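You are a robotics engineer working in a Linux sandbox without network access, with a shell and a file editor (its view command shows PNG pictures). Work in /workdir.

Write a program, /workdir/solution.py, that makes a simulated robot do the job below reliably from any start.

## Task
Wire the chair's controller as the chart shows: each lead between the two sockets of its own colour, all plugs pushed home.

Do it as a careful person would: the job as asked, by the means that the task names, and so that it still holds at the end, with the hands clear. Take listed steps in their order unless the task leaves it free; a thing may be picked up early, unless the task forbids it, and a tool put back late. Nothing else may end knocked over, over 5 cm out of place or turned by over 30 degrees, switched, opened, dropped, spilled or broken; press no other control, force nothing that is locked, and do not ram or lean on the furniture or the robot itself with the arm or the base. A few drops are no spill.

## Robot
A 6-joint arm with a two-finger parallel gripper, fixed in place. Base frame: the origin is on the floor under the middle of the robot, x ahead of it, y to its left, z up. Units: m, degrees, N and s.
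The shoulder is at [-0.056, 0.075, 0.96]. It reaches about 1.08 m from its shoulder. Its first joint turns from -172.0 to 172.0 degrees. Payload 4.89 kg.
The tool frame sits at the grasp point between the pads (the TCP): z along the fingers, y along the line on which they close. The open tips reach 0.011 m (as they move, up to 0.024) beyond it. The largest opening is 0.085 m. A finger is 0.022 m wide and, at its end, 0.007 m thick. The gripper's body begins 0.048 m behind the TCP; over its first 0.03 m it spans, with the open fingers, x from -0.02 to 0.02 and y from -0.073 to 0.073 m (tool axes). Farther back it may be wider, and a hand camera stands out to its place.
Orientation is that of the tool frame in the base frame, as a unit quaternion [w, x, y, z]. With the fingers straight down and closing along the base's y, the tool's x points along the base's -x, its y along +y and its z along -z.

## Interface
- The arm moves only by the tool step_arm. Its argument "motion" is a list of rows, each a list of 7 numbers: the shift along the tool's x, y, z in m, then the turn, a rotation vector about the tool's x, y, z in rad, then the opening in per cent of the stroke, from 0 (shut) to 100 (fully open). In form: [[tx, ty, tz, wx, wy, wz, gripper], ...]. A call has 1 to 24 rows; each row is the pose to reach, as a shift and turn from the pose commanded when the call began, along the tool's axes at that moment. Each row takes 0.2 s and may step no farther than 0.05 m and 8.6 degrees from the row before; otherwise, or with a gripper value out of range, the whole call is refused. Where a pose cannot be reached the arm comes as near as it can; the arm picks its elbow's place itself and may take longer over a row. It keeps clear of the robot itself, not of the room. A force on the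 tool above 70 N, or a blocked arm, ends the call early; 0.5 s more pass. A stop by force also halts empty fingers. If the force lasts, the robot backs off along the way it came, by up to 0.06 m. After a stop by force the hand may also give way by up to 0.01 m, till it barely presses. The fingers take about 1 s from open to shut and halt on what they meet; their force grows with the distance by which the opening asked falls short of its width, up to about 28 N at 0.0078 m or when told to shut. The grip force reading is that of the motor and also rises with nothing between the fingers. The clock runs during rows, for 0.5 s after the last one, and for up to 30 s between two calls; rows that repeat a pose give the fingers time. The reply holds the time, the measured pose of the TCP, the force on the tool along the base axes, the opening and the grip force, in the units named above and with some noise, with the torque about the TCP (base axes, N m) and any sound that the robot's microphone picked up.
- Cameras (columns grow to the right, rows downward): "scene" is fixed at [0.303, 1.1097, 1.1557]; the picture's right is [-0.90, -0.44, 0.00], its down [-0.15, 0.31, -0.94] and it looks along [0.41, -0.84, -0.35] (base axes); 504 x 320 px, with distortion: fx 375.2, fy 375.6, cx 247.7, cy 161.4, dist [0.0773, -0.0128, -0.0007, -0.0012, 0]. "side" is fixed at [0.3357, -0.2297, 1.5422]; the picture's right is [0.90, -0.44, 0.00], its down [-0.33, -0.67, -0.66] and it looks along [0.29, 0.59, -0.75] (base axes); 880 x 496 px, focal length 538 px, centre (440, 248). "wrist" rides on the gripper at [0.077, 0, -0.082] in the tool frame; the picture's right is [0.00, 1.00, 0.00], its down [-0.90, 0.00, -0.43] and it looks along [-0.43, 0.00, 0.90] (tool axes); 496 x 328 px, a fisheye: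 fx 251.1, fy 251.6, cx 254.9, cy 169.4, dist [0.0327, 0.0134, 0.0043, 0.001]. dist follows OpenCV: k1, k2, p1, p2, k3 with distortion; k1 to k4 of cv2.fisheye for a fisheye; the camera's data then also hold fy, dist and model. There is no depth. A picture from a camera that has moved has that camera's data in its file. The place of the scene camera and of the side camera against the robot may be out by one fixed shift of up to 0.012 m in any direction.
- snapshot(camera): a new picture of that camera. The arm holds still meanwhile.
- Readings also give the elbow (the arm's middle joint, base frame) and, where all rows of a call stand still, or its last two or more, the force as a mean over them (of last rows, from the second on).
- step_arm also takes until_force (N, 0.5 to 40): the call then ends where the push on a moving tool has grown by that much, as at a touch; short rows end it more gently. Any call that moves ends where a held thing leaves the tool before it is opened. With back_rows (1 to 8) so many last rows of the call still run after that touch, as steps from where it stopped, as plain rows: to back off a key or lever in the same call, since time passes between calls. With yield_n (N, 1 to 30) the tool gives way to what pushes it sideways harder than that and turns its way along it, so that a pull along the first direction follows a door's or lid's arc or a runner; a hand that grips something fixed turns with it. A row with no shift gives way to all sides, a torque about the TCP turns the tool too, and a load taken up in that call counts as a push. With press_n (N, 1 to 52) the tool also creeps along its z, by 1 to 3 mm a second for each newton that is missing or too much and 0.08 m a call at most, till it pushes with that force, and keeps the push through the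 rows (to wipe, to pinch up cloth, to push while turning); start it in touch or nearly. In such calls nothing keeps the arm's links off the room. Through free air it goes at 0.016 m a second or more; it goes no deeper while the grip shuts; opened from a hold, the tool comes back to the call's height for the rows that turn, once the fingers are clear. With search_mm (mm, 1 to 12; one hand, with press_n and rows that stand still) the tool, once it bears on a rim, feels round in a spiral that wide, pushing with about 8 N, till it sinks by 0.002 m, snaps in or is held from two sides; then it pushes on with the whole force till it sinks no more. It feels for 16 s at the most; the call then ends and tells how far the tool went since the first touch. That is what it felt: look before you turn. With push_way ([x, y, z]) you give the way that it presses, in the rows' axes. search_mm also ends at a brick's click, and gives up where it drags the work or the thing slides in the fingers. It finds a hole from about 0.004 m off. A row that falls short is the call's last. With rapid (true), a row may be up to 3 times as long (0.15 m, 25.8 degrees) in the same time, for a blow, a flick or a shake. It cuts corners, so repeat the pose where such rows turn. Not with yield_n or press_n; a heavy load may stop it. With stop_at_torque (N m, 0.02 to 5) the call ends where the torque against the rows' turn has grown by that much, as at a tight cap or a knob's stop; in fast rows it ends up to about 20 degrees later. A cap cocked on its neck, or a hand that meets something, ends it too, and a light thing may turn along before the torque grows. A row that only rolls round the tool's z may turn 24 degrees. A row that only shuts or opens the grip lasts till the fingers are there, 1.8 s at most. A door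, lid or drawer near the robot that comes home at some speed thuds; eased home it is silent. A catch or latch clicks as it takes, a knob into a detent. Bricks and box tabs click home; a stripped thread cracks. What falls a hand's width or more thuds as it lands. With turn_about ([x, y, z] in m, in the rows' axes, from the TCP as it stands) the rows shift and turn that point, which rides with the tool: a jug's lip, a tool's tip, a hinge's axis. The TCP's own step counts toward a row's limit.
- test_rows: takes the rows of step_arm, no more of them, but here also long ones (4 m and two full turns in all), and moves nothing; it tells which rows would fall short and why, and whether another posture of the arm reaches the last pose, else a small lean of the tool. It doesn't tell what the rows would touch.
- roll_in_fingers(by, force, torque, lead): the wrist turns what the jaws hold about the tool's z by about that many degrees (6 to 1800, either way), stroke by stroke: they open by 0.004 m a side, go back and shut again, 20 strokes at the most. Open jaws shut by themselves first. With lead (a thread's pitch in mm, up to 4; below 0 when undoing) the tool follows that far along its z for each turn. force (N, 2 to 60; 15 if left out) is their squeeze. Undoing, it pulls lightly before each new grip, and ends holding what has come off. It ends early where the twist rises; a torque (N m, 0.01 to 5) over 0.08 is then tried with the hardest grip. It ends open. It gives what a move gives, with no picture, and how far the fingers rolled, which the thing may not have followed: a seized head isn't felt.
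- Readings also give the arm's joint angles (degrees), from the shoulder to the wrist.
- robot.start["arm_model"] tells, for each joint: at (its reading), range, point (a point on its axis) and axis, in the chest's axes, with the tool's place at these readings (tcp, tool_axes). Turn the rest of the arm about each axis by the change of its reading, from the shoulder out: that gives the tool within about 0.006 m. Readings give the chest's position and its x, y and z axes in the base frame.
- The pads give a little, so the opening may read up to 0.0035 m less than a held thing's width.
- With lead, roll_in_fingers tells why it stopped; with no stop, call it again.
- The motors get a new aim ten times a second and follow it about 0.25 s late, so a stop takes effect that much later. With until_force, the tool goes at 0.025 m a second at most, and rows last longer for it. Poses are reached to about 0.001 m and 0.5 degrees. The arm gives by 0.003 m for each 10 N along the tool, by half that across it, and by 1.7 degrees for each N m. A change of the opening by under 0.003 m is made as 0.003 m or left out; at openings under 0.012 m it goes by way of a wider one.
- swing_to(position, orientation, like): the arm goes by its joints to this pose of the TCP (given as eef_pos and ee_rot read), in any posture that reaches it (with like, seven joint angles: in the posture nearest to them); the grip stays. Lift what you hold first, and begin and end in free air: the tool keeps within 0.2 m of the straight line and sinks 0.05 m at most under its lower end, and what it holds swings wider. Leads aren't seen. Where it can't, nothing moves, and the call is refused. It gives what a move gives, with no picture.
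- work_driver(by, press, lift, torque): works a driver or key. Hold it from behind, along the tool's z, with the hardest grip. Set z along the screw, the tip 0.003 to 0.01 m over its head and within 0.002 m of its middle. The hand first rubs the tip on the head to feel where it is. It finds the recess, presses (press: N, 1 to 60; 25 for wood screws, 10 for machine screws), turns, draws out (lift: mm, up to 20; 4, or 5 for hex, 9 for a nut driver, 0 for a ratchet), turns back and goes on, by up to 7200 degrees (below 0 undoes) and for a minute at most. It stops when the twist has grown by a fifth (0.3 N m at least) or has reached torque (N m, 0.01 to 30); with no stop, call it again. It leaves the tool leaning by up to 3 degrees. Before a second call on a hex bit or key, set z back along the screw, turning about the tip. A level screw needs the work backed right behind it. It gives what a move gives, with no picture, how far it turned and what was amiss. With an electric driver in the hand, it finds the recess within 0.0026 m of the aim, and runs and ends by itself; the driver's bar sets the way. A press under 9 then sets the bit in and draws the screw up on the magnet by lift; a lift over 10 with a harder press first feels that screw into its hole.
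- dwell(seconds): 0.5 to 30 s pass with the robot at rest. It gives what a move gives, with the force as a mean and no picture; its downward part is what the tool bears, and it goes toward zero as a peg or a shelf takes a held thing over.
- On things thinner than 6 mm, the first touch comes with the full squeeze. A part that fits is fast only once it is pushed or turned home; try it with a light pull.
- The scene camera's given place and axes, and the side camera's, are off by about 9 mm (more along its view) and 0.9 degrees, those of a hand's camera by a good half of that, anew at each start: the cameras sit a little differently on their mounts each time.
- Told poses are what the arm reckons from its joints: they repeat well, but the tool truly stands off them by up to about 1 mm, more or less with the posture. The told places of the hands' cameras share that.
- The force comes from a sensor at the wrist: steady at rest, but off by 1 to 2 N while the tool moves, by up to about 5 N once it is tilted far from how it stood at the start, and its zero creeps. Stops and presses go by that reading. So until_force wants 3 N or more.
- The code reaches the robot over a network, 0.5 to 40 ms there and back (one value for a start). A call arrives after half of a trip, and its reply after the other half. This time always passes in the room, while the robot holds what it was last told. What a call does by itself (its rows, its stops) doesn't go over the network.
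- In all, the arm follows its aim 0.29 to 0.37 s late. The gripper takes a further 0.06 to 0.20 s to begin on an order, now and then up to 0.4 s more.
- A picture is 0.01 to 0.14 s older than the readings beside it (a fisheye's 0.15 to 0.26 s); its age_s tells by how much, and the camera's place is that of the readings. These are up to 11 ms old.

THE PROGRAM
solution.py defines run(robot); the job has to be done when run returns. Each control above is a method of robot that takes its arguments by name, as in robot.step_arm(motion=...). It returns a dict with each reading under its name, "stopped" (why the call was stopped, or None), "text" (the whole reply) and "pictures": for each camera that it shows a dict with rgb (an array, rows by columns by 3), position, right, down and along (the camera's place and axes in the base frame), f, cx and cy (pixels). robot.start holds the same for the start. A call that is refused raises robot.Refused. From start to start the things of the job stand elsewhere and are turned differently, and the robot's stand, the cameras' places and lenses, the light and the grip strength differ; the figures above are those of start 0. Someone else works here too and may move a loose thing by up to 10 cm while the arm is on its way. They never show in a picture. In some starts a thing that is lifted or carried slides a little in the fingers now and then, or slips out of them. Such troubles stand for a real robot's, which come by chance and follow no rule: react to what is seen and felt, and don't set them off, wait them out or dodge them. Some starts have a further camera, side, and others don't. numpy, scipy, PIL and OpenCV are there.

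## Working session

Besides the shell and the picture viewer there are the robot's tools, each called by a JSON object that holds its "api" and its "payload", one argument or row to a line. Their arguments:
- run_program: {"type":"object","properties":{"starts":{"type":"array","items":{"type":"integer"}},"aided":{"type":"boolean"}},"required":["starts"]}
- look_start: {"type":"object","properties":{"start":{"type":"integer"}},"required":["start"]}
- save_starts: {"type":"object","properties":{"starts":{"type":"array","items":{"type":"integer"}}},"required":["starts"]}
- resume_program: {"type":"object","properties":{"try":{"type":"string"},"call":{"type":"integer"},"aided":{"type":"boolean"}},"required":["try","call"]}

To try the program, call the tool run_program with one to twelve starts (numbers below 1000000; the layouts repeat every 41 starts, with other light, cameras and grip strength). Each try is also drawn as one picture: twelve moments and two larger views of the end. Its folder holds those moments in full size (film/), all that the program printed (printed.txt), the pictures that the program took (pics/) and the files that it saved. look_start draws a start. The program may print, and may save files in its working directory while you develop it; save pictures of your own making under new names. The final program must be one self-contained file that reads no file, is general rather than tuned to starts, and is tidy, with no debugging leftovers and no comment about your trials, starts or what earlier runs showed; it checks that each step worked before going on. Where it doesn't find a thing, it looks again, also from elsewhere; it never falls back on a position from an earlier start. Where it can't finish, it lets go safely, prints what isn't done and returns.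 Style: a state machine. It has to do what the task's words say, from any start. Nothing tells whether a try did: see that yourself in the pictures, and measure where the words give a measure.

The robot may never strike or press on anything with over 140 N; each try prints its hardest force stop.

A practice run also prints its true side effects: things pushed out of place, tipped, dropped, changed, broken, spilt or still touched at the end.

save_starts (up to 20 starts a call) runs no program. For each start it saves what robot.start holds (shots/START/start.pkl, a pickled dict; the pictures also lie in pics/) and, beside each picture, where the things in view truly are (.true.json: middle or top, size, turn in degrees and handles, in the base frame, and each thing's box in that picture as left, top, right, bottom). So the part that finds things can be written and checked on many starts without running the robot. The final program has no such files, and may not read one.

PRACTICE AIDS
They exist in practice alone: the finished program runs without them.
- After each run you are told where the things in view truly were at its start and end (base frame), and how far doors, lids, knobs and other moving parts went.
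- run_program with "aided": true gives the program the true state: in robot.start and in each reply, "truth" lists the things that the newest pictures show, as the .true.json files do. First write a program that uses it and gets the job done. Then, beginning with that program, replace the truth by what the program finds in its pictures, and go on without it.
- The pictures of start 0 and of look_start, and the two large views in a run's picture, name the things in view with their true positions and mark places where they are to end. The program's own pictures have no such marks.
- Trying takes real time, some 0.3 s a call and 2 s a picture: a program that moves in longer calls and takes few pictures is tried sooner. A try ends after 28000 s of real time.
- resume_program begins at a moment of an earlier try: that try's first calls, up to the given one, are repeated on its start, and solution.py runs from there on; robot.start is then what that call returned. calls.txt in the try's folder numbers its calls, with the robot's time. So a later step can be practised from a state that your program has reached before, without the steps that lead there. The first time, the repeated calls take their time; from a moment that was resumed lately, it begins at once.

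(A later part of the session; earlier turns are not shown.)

{"api": "run_program", "payload": {
  "starts": [1,2,3,4,5,6,7,8,9,10,11,12],
  "aided": true
}}

```text
start 1: the program ran to its end; ended at 22 s after 20 calls; force stops 0; side effects: none; picture: runs/006_start1/film.png
truly, at the start (base frame, m): red lead middle [0.615, 0.57, 0.743]; red plug middle [0.717, 0.486, 0.747], turned -106.0 degrees; red plug middle [0.748, 0.585, 0.747], turned -108.0 degrees; blue lead middle [0.562, 0.644, 0.745]; blue plug middle [0.69, 0.632, 0.747], turned -69.0 degrees; blue plug middle [0.664, 0.735, 0.747], turned -70.0 degrees; yellow lead middle [0.575, 0.357, 0.743]; yellow plug middle [0.68, 0.437, 0.747], turned -76.0 degrees; yellow plug middle [0.706, 0.336, 0.747], turned -76.0 degrees; green lead middle [0.559, 0.193, 0.743]; green plug middle [0.672, 0.263, 0.747], turned -82.0 degrees; green plug middle [0.687, 0.16, 0.747], turned -82.0 degrees; white lead middle [0.547, 0.007, 0.743]; white plug middle [0.672, 0.05, 0.747], turned -94.0 degrees; white plug middle [0.665, -0.054, 0.747], turned -94.0 degrees
truly, at the end (base frame, m): red lead middle [0.615, 0.57, 0.743]; red plug middle [0.717, 0.486, 0.747], turned -106.0 degrees; red plug middle [0.748, 0.585, 0.747], turned -108.0 degrees; blue lead middle [0.562, 0.644, 0.745]; blue plug middle [0.69, 0.632, 0.747], turned -69.0 degrees; blue plug middle [0.664, 0.735, 0.747], turned -70.0 degrees; yellow lead middle [0.575, 0.357, 0.743]; yellow plug middle [0.68, 0.437, 0.747], turned -76.0 degrees; yellow plug middle [0.706, 0.336, 0.747], turned -76.0 degrees; green lead middle [0.559, 0.193, 0.743]; green plug middle [0.672, 0.263, 0.747], turned -82.0 degrees; green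 plug middle [0.687, 0.16, 0.747], turned -82.0 degrees; white lead middle [0.547, 0.007, 0.743]; white plug middle [0.672, 0.05, 0.747], turned -94.0 degrees; white plug middle [0.665, -0.054, 0.747], turned -94.0 degrees; air fitting middle [1.013, -0.185, 0.752], turned -90.0 degrees

start 2: the program ran to its end; ended at 23 s after 20 calls; force stops 0; side effects: none; picture: runs/006_start2/film.png
truly, at the start (base frame, m): red lead middle [0.503, 0.479, 0.743]; red plug middle [0.635, 0.465, 0.747], turned -73.0 degrees; red plug middle [0.604, 0.565, 0.747], turned -73.0 degrees; blue lead middle [0.489, 0.657, 0.743]; blue plug middle [0.615, 0.616, 0.747], turned -85.0 degrees; blue plug middle [0.606, 0.72, 0.747], turned -85.0 degrees; yellow lead middle [0.562, 0.32, 0.745]; yellow plug middle [0.669, 0.38, 0.747], turned -92.0 degrees; yellow plug middle [0.697, 0.278, 0.747], turned -88.0 degrees; green lead middle [0.57, 0.311, 0.743]; green plug middle [0.704, 0.322, 0.747], turned -110.0 degrees; green plug middle [0.666, 0.223, 0.747], turned -103.0 degrees; white lead middle [0.603, -0.038, 0.743]; white plug middle [0.725, 0.015, 0.747], turned -90.0 degrees; white plug middle [0.725, -0.089, 0.747], turned -90.0 degrees
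truly, at the end (base frame, m): red lead middle [0.503, 0.479, 0.743]; red plug middle [0.635, 0.465, 0.747], turned -73.0 degrees; red plug middle [0.604, 0.565, 0.747], turned -73.0 degrees; blue lead middle [0.489, 0.657, 0.743]; blue plug middle [0.615, 0.616, 0.747], turned -85.0 degrees; blue plug middle [0.606, 0.72, 0.747], turned -85.0 degrees; yellow lead middle [0.562, 0.32, 0.745]; yellow plug middle [0.669, 0.38, 0.747], turned -92.0 degrees; yellow plug middle [0.697, 0.278, 0.747], turned -88.0 degrees; green lead middle [0.57, 0.311, 0.743]; green plug middle [0.704, 0.322, 0.747], turned -110.0 degrees; green plug middle [0.666, 0.223, 0.747], turned -103.0 degrees; white lead middle [0.603, -0.038, 0.743]; white plug middle [0.725, 0.015, 0.747], turned -90.0 degrees; white plug middle [0.725, -0.089, 0.747], turned -90.0 degrees; air fitting middle [0.961, -0.121, 0.752], turned -89.0 degrees

start 3: the program ran to its end; ended at 22 s after 20 calls; force stops 0; side effects: none; picture: runs/006_start3/film.png
truly, at the start (base frame, m): red lead middle [0.572, 0.284, 0.743]; red plug middle [0.679, 0.206, 0.747], turned -103.0 degrees; red plug middle [0.702, 0.307, 0.747], turned -103.0 degrees; blue lead middle [0.567, 0.571, 0.743]; blue plug middle [0.658, 0.475, 0.747], turned -113.0 degrees; blue plug middle [0.7, 0.57, 0.747], turned -113.0 degrees; yellow lead middle [0.685, 0.279, 0.744]; yellow plug middle [0.798, 0.338, 0.747], turned -82.0 degrees; yellow plug middle [0.813, 0.235, 0.747], turned -82.0 degrees; green lead middle [0.646, 0.149, 0.743]; green plug middle [0.783, 0.142, 0.747], turned -121.0 degrees; green plug middle [0.729, 0.053, 0.747], turned -121.0 degrees; white lead middle [0.667, -0.165,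 0.743]; white plug middle [0.79, -0.114, 0.747], turned -90.0 degrees; white plug middle [0.789, -0.218, 0.747], turned -90.0 degrees
truly, at the end (base frame, m): red lead middle [0.572, 0.284, 0.743]; red plug middle [0.679, 0.206, 0.747], turned -103.0 degrees; red plug middle [0.702, 0.307, 0.747], turned -103.0 degrees; blue lead middle [0.567, 0.571, 0.743]; blue plug middle [0.658, 0.475, 0.747], turned -113.0 degrees; blue plug middle [0.7, 0.57, 0.747], turned -113.0 degrees; yellow lead middle [0.685, 0.279, 0.744]; yellow plug middle [0.798, 0.338, 0.747], turned -82.0 degrees; yellow plug middle [0.813, 0.235, 0.747], turned -82.0 degrees; green lead middle [0.646, 0.149, 0.743]; green plug middle [0.783, 0.142, 0.747], turned -121.0 degrees; green plug middle [0.729, 0.053, 0.747], turned -121.0 degrees; white lead middle [0.667, -0.165, 0.743]; white plug middle [0.79, -0.114, 0.747], turned -90.0 degrees; white plug middle [0.789, -0.218, 0.747], turned -90.0 degrees

start 4: the program ran to its end; ended at 23 s after 20 calls; force stops 0; side effects: none; picture: runs/006_start4/film.png
truly, at the start (base frame, m): red lead middle [0.466, 0.285, 0.743]; red plug middle [0.594, 0.251, 0.747], turned -82.0 degrees; red plug middle [0.579, 0.354, 0.747], turned -82.0 degrees; blue lead middle [0.544, 0.495, 0.743]; blue plug middle [0.663, 0.437, 0.747], turned -93.0 degrees; blue plug middle [0.668, 0.541, 0.747], turned -93.0 degrees; yellow lead middle [0.469, 0.245, 0.744]; yellow plug middle [0.584, 0.311, 0.747], turned -83.0 degrees; yellow plug middle [0.597, 0.208, 0.747], turned -83.0 degrees; green lead middle [0.533, 0.104, 0.743]; green plug middle [0.65, 0.167, 0.747], turned -85.0 degrees; green plug middle [0.659,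 0.063, 0.747], turned -85.0 degrees; white lead middle [0.401, 0.091, 0.743]; white plug middle [0.534, 0.095, 0.747], turned -111.0 degrees; white plug middle [0.495, -0.002, 0.747], turned -112.0 degrees
truly, at the end (base frame, m): red lead middle [0.466, 0.285, 0.743]; red plug middle [0.594, 0.251, 0.747], turned -82.0 degrees; red plug middle [0.579, 0.354, 0.747], turned -82.0 degrees; blue lead middle [0.544, 0.495, 0.743]; blue plug middle [0.663, 0.437, 0.747], turned -93.0 degrees; blue plug middle [0.668, 0.541, 0.747], turned -93.0 degrees; yellow lead middle [0.469, 0.245, 0.744]; yellow plug middle [0.584, 0.311, 0.747], turned -83.0 degrees; yellow plug middle [0.597, 0.208, 0.747], turned -83.0 degrees; green lead middle [0.533, 0.104, 0.743]; green plug middle [0.65, 0.167, 0.747], turned -85.0 degrees; green plug middle [0.659, 0.063, 0.747], turned -85.0 degrees; white lead middle [0.401, 0.091, 0.743]; white plug middle [0.534, 0.095, 0.747], turned -111.0 degrees; white plug middle [0.495, -0.002, 0.747], turned -112.0 degrees; air fitting middle [0.913, -0.285, 0.752], turned -90.0 degrees

start 5: the program ran to its end; ended at 22 s after 20 calls; force stops 0; side effects: none; picture: runs/006_start5/film.png
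truly, at the start (base frame, m): red lead middle [0.622, 0.448, 0.743]; red plug middle [0.754, 0.439, 0.747], turned -71.0 degrees; red plug middle [0.72, 0.537, 0.747], turned -71.0 degrees; blue lead middle [0.539, 0.584, 0.743]; blue plug middle [0.672, 0.589, 0.747], turned -65.0 degrees; blue plug middle [0.628, 0.683, 0.747], turned -65.0 degrees; yellow lead middle [0.593, 0.32, 0.743]; yellow plug middle [0.729, 0.334, 0.747], turned -107.0 degrees; yellow plug middle [0.688, 0.235, 0.747], turned -101.0 degrees; green lead middle [0.519, 0.236, 0.744]; green plug middle [0.648, 0.286, 0.747], turned -91.0 degrees; green plug middle [0.633, 0.175, 0.747], turned -94.0 degrees; white lead middle [0.653, -0.095, 0.743]; white plug middle [0.774, -0.039, 0.747], turned -88.0 degrees; white plug middle [0.777, -0.143, 0.747], turned -88.0 degrees
truly, at the end (base frame, m): red lead middle [0.622, 0.448, 0.743]; red plug middle [0.754, 0.439, 0.747], turned -71.0 degrees; red plug middle [0.72, 0.537, 0.747], turned -71.0 degrees; blue lead middle [0.539, 0.584, 0.743]; blue plug middle [0.672, 0.589, 0.747], turned -65.0 degrees; blue plug middle [0.628, 0.683, 0.747], turned -65.0 degrees; yellow lead middle [0.593, 0.32, 0.743]; yellow plug middle [0.729, 0.334, 0.747], turned -107.0 degrees; yellow plug middle [0.688, 0.235, 0.747], turned -101.0 degrees; green lead middle [0.519, 0.236, 0.744]; green plug middle [0.648, 0.286, 0.747], turned -91.0 degrees; green plug middle [0.633, 0.175, 0.747], turned -94.0 degrees; white lead middle [0.653, -0.095, 0.743]; white plug middle [0.774, -0.039, 0.747], turned -88.0 degrees; white plug middle [0.777, -0.143, 0.747], turned -88.0 degrees; air fitting middle [1.011, -0.171, 0.752], turned -89.0 degrees

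start 6: the program ran to its end; ended at 23 s after 20 calls; force stops 0; side effects: none; picture: runs/006_start6/film.png
truly, at the start (base frame, m): red lead middle [0.592, 0.337, 0.743]; red plug middle [0.724, 0.348, 0.747], turned -63.0 degrees; red plug middle [0.676, 0.441, 0.747], turned -63.0 degrees; blue lead middle [0.677, 0.549, 0.743]; blue plug middle [0.795, 0.489, 0.747], turned -94.0 degrees; blue plug middle [0.802, 0.593, 0.747], turned -94.0 degrees; yellow lead middle [0.658, 0.345, 0.745]; yellow plug middle [0.79, 0.353, 0.747], turned -109.0 degrees; yellow plug middle [0.755, 0.254, 0.747], turned -112.0 degrees; green lead middle [0.668, 0.094, 0.743]; green plug middle [0.774, 0.173, 0.747], turned -77.0 degrees; green plug middle [0.798, 0.071, 0.747], turned -77.0 degrees; white lead middle [0.69, -0.046, 0.743]; white plug middle [0.813, 0.003, 0.747], turned -91.0 degrees; white plug middle [0.81, -0.101, 0.747], turned -91.0 degrees
truly, at the end (base frame, m): red lead middle [0.592, 0.337, 0.743]; red plug middle [0.724, 0.348, 0.747], turned -63.0 degrees; red plug middle [0.676, 0.441, 0.747], turned -63.0 degrees; blue lead middle [0.677, 0.549, 0.743]; blue plug middle [0.795, 0.489, 0.747], turned -94.0 degrees; blue plug middle [0.802, 0.593, 0.747], turned -94.0 degrees; yellow lead middle [0.658, 0.345, 0.745]; yellow plug middle [0.79, 0.353, 0.747], turned -109.0 degrees; yellow plug middle [0.755, 0.254, 0.747], turned -112.0 degrees; green lead middle [0.668, 0.094, 0.743]; green plug middle [0.774, 0.173, 0.747], turned -77.0 degrees; green plug middle [0.798, 0.071, 0.747], turned -77.0 degrees; white lead middle [0.69, -0.046, 0.743]; white plug middle [0.813, 0.003, 0.747], turned -91.0 degrees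; white plug middle [0.81, -0.101, 0.747], turned -91.0 degrees

start 7: the program ran to its end; ended at 23 s after 20 calls; force stops 0; side effects: none; picture: runs/006_start7/film.png
truly, at the start (base frame, m): red lead middle [0.645, 0.359, 0.745]; red plug middle [0.734, 0.259, 0.747], turned -116.0 degrees; red plug middle [0.778, 0.354, 0.747], turned -113.0 degrees; blue lead middle [0.551, 0.481, 0.743]; blue plug middle [0.682, 0.504, 0.747], turned -57.0 degrees; blue plug middle [0.625, 0.591, 0.747], turned -57.0 degrees; yellow lead middle [0.635, 0.27, 0.743]; yellow plug middle [0.763, 0.305, 0.747], turned -98.0 degrees; yellow plug middle [0.748, 0.202, 0.747], turned -98.0 degrees; green lead middle [0.61, 0.077, 0.743]; green plug middle [0.723, 0.147, 0.747], turned -81.0 degrees; green plug middle [0.739, 0.045, 0.747], turned -81.0 degrees; white lead middle [0.688, -0.101, 0.743]; white plug middle [0.811, -0.051, 0.747], turned -91.0 degrees; white plug middle [0.809, -0.155, 0.747], turned -91.0 degrees
truly, at the end (base frame, m): red lead middle [0.645, 0.359, 0.745]; red plug middle [0.734, 0.259, 0.747], turned -116.0 degrees; red plug middle [0.778, 0.354, 0.747], turned -113.0 degrees; blue lead middle [0.551, 0.481, 0.743]; blue plug middle [0.682, 0.504, 0.747], turned -57.0 degrees; blue plug middle [0.625, 0.591, 0.747], turned -57.0 degrees; yellow lead middle [0.635, 0.27, 0.743]; yellow plug middle [0.763, 0.305, 0.747], turned -98.0 degrees; yellow plug middle [0.748, 0.202, 0.747], turned -98.0 degrees; green lead middle [0.61, 0.077, 0.743]; green plug middle [0.723, 0.147, 0.747], turned -81.0 degrees; green plug middle [0.739, 0.045, 0.747], turned -81.0 degrees; white lead middle [0.688, -0.101, 0.743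]; white plug middle [0.811, -0.051, 0.747], turned -91.0 degrees; white plug middle [0.809, -0.155, 0.747], turned -91.0 degrees

start 8: the program ran to its end; ended at 22 s after 20 calls; force stops 0; side effects: none; picture: runs/006_start8/film.png
truly, at the start (base frame, m): red lead middle [0.494, 0.441, 0.743]; red plug middle [0.601, 0.361, 0.747], turned -104.0 degrees; red plug middle [0.625, 0.462, 0.747], turned -104.0 degrees; blue lead middle [0.599, 0.531, 0.743]; blue plug middle [0.707, 0.443, 0.747], turned -97.0 degrees; blue plug middle [0.719, 0.546, 0.747], turned -97.0 degrees; yellow lead middle [0.571, 0.234, 0.743]; yellow plug middle [0.673, 0.311, 0.747], turned -72.0 degrees; yellow plug middle [0.705, 0.212, 0.747], turned -72.0 degrees; green lead middle [0.488, 0.07, 0.743]; green plug middle [0.582, 0.164, 0.747], turned -68.0 degrees; green plug middle [0.621, 0.068, 0.747], turned -68.0 degrees; white lead middle [0.595, -0.175, 0.743]; white plug middle [0.689, -0.082, 0.747], turned -68.0 degrees; white plug middle [0.727, -0.179, 0.747], turned -68.0 degrees
truly, at the end (base frame, m): red lead middle [0.494, 0.441, 0.743]; red plug middle [0.601, 0.361, 0.747], turned -104.0 degrees; red plug middle [0.625, 0.462, 0.747], turned -104.0 degrees; blue lead middle [0.599, 0.531, 0.743]; blue plug middle [0.707, 0.443, 0.747], turned -97.0 degrees; blue plug middle [0.719, 0.546, 0.747], turned -97.0 degrees; yellow lead middle [0.571, 0.234, 0.743]; yellow plug middle [0.673, 0.311, 0.747], turned -72.0 degrees; yellow plug middle [0.705, 0.212, 0.747], turned -72.0 degrees; green lead middle [0.488, 0.07, 0.743]; green plug middle [0.582, 0.164, 0.747], turned -68.0 degrees; green plug middle [0.621, 0.068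, 0.747], turned -68.0 degrees; white lead middle [0.595, -0.175, 0.743]; white plug middle [0.689, -0.082, 0.747], turned -68.0 degrees; white plug middle [0.727, -0.179, 0.747], turned -68.0 degrees; wiring chart middle [1.021, 0.257, 0.873], turned -85.0 degrees

start 9: the program ran to its end; ended at 23 s after 20 calls; force stops 0; side effects: none; picture: runs/006_start9/film.png
truly, at the start (base frame, m): red lead middle [0.571, 0.415, 0.745]; red plug middle [0.701, 0.429, 0.747], turned -61.0 degrees; red plug middle [0.655, 0.521, 0.747], turned -57.0 degrees; blue lead middle [0.542, 0.708, 0.743]; blue plug middle [0.606, 0.592, 0.747], turned -128.0 degrees; blue plug middle [0.67, 0.674, 0.747], turned -128.0 degrees; yellow lead middle [0.598, 0.315, 0.744]; yellow plug middle [0.73, 0.332, 0.747], turned -104.0 degrees; yellow plug middle [0.702, 0.233, 0.747], turned -107.0 degrees; green lead middle [0.614, 0.14, 0.744]; green plug middle [0.746, 0.187, 0.747], turned -104.0 degrees; green plug middle [0.721, 0.086, 0.747], turned -104.0 degrees; white lead middle [0.519, 0.018, 0.743]; white plug middle [0.61, 0.115, 0.747], turned -66.0 degrees; white plug middle [0.651, 0.019, 0.747], turned -67.0 degrees
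truly, at the end (base frame, m): red lead middle [0.571, 0.415, 0.745]; red plug middle [0.701, 0.429, 0.747], turned -61.0 degrees; red plug middle [0.655, 0.521, 0.747], turned -57.0 degrees; blue lead middle [0.542, 0.708, 0.743]; blue plug middle [0.606, 0.592, 0.747], turned -128.0 degrees; blue plug middle [0.67, 0.674, 0.747], turned -128.0 degrees; yellow lead middle [0.598, 0.315, 0.744]; yellow plug middle [0.73, 0.332, 0.747], turned -104.0 degrees; yellow plug middle [0.702, 0.233, 0.747], turned -107.0 degrees; green lead middle [0.614, 0.14, 0.744]; green plug middle [0.746, 0.187, 0.747], turned -104.0 degrees; green plug middle [0.721, 0.086, 0.747], turned -104.0 degrees; white lead middle [0.519, 0.018, 0.743]; white plug middle [0.61, 0.115, 0.747], turned -66.0 degrees; white plug middle [0.651, 0.019, 0.747], turned -67.0 degrees

start 10: the program ran to its end; ended at 22 s after 20 calls; force stops 0; side effects: none; picture: runs/006_start10/film.png
truly, at the start (base frame, m): red lead middle [0.61, 0.423, 0.743]; red plug middle [0.74, 0.399, 0.747], turned -78.0 degrees; red plug middle [0.718, 0.5, 0.747], turned -78.0 degrees; blue lead middle [0.589, 0.685, 0.743]; blue plug middle [0.671, 0.58, 0.747], turned -119.0 degrees; blue plug middle [0.721, 0.671, 0.747], turned -119.0 degrees; yellow lead middle [0.679, 0.352, 0.747]; yellow plug middle [0.766, 0.449, 0.747], turned -62.0 degrees; yellow plug middle [0.814, 0.357, 0.747], turned -62.0 degrees; green lead middle [0.574, 0.3, 0.743]; green plug middle [0.705, 0.277, 0.747], turned -123.0 degrees; green plug middle [0.648, 0.19, 0.747], turned -123.0 degrees; white lead middle [0.667, 0.079, 0.743]; white plug middle [0.799, 0.09, 0.747], turned -108.0 degrees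; white plug middle [0.766, -0.009, 0.747], turned -108.0 degrees
truly, at the end (base frame, m): red lead middle [0.61, 0.423, 0.743]; red plug middle [0.74, 0.399, 0.747], turned -78.0 degrees; red plug middle [0.718, 0.5, 0.747], turned -78.0 degrees; blue lead middle [0.589, 0.685, 0.743]; blue plug middle [0.671, 0.58, 0.747], turned -119.0 degrees; blue plug middle [0.721, 0.671, 0.747], turned -119.0 degrees; yellow lead middle [0.679, 0.352, 0.747]; yellow plug middle [0.766, 0.449, 0.747], turned -62.0 degrees; yellow plug middle [0.814, 0.357, 0.747], turned -62.0 degrees; green lead middle [0.574, 0.3, 0.743]; green plug middle [0.705, 0.277, 0.747], turned -123.0 degrees; green plug middle [0.648, 0.19, 0.747], turned -123.0 degrees; white lead middle [0.667, 0.079, 0.743]; white plug middle [0.799, 0.09, 0.747], turned -108.0 degrees; white plug middle [0.766, -0.009, 0.747], turned -108.0 degrees

start 11: the program ran to its end; ended at 21 s after 20 calls; force stops 0; side effects: none; picture: runs/006_start11/film.png
truly, at the start (base frame, m): red lead middle [0.569, 0.302, 0.743]; red plug middle [0.693, 0.257, 0.747], turned -87.0 degrees; red plug middle [0.688, 0.36, 0.747], turned -87.0 degrees; blue lead middle [0.509, 0.642, 0.743]; blue plug middle [0.605, 0.55, 0.747], turned -111.0 degrees; blue plug middle [0.642, 0.647, 0.747], turned -111.0 degrees; yellow lead middle [0.572, 0.244, 0.744]; yellow plug middle [0.692, 0.299, 0.747], turned -89.0 degrees; yellow plug middle [0.695, 0.195, 0.747], turned -89.0 degrees; green lead middle [0.547, 0.096, 0.743]; green plug middle [0.677, 0.121, 0.747], turned -102.0 degrees; green plug middle [0.655, 0.02, 0.747], turned -102.0 degrees; white lead middle [0.562, -0.046, 0.743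]; white plug middle [0.693, -0.067, 0.747], turned -122.0 degrees; white plug middle [0.638, -0.155, 0.747], turned -122.0 degrees
truly, at the end (base frame, m): red lead middle [0.569, 0.302, 0.743]; red plug middle [0.693, 0.257, 0.747], turned -87.0 degrees; red plug middle [0.688, 0.36, 0.747], turned -87.0 degrees; blue lead middle [0.509, 0.642, 0.743]; blue plug middle [0.605, 0.55, 0.747], turned -111.0 degrees; blue plug middle [0.642, 0.647, 0.747], turned -111.0 degrees; yellow lead middle [0.572, 0.244, 0.744]; yellow plug middle [0.692, 0.299, 0.747], turned -89.0 degrees; yellow plug middle [0.695, 0.195, 0.747], turned -89.0 degrees; green lead middle [0.547, 0.096, 0.743]; green plug middle [0.677, 0.121, 0.747], turned -102.0 degrees; green plug middle [0.655, 0.02, 0.747], turned -102.0 degrees; white lead middle [0.562, -0.046, 0.743]; white plug middle [0.693, -0.067, 0.747], turned -122.0 degrees; white plug middle [0.638, -0.155, 0.747], turned -122.0 degrees; wiring chart middle [1.0, 0.178, 0.873], turned -89.0 degrees

start 12: the program ran to its end; ended at 24 s after 20 calls; force stops 0; side effects: none; picture: runs/006_start12/film.png
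truly, at the start (base frame, m): red lead middle [0.471, 0.396, 0.744]; red plug middle [0.602, 0.399, 0.747], turned -68.0 degrees; red plug middle [0.561, 0.499, 0.747], turned -61.0 degrees; blue lead middle [0.484, 0.494, 0.743]; blue plug middle [0.615, 0.459, 0.747], turned -81.0 degrees; blue plug middle [0.595, 0.561, 0.747], turned -81.0 degrees; yellow lead middle [0.463, 0.291, 0.745]; yellow plug middle [0.584, 0.337, 0.747], turned -93.0 degrees; yellow plug middle [0.586, 0.239, 0.747], turned -93.0 degrees; green lead middle [0.466, 0.193, 0.745]; green plug middle [0.568, 0.284, 0.747], turned -69.0 degrees; green plug middle [0.595, 0.184, 0.747], turned -72.0 degrees; white lead middle [0.505, -0.087, 0.743]; white plug middle [0.618, -0.018, 0.747], turned -82.0 degrees; white plug middle [0.633, -0.121, 0.747], turned -82.0 degrees
truly, at the end (base frame, m): red lead middle [0.471, 0.396, 0.744]; red plug middle [0.602, 0.399, 0.747], turned -68.0 degrees; red plug middle [0.561, 0.499, 0.747], turned -61.0 degrees; blue lead middle [0.484, 0.494, 0.743]; blue plug middle [0.615, 0.459, 0.747], turned -81.0 degrees; blue plug middle [0.595, 0.561, 0.747], turned -81.0 degrees; yellow lead middle [0.463, 0.291, 0.745]; yellow plug middle [0.584, 0.337, 0.747], turned -93.0 degrees; yellow plug middle [0.586, 0.239, 0.747], turned -93.0 degrees; green lead middle [0.466, 0.193, 0.745]; green plug middle [0.568, 0.284, 0.747], turned -69.0 degrees; green plug middle [0.595, 0.184, 0.747], turned -72.0 degrees; white lead middle [0.505, -0.087, 0.743]; white plug middle [0.618, -0.018, 0.747], turned -82.0 degrees; white plug middle [0.633, -0.121, 0.747], turned -82.0 degrees; air fitting middle [0.911, -0.171, 0.752], turned -89.0 degrees
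```

```bash
cd /workdir; python3 - <<'E'
from devlib import *
L=[];M=[]
for st in range(1,13):
    S=pickle.load(open(f'runs/006_start{st}/explore3.pkl','rb'))
    L.append(S[0]['pictures']['wrist']['rgb'][::-1,::-1,::-1]); M.append(S[1]['pictures']['wrist']['rgb'][::-1,::-1,::-1])
cv2.imwrite('tmp/a.png',np.vstack([np.hstack(L[i:i+3]) for i in range(0,12,3)]))
cv2.imwrite('tmp/b.png',np.vstack([np.hstack(M[i:i+3]) for i in range(0,12,3)]))
E
```

```text
(no output)
```

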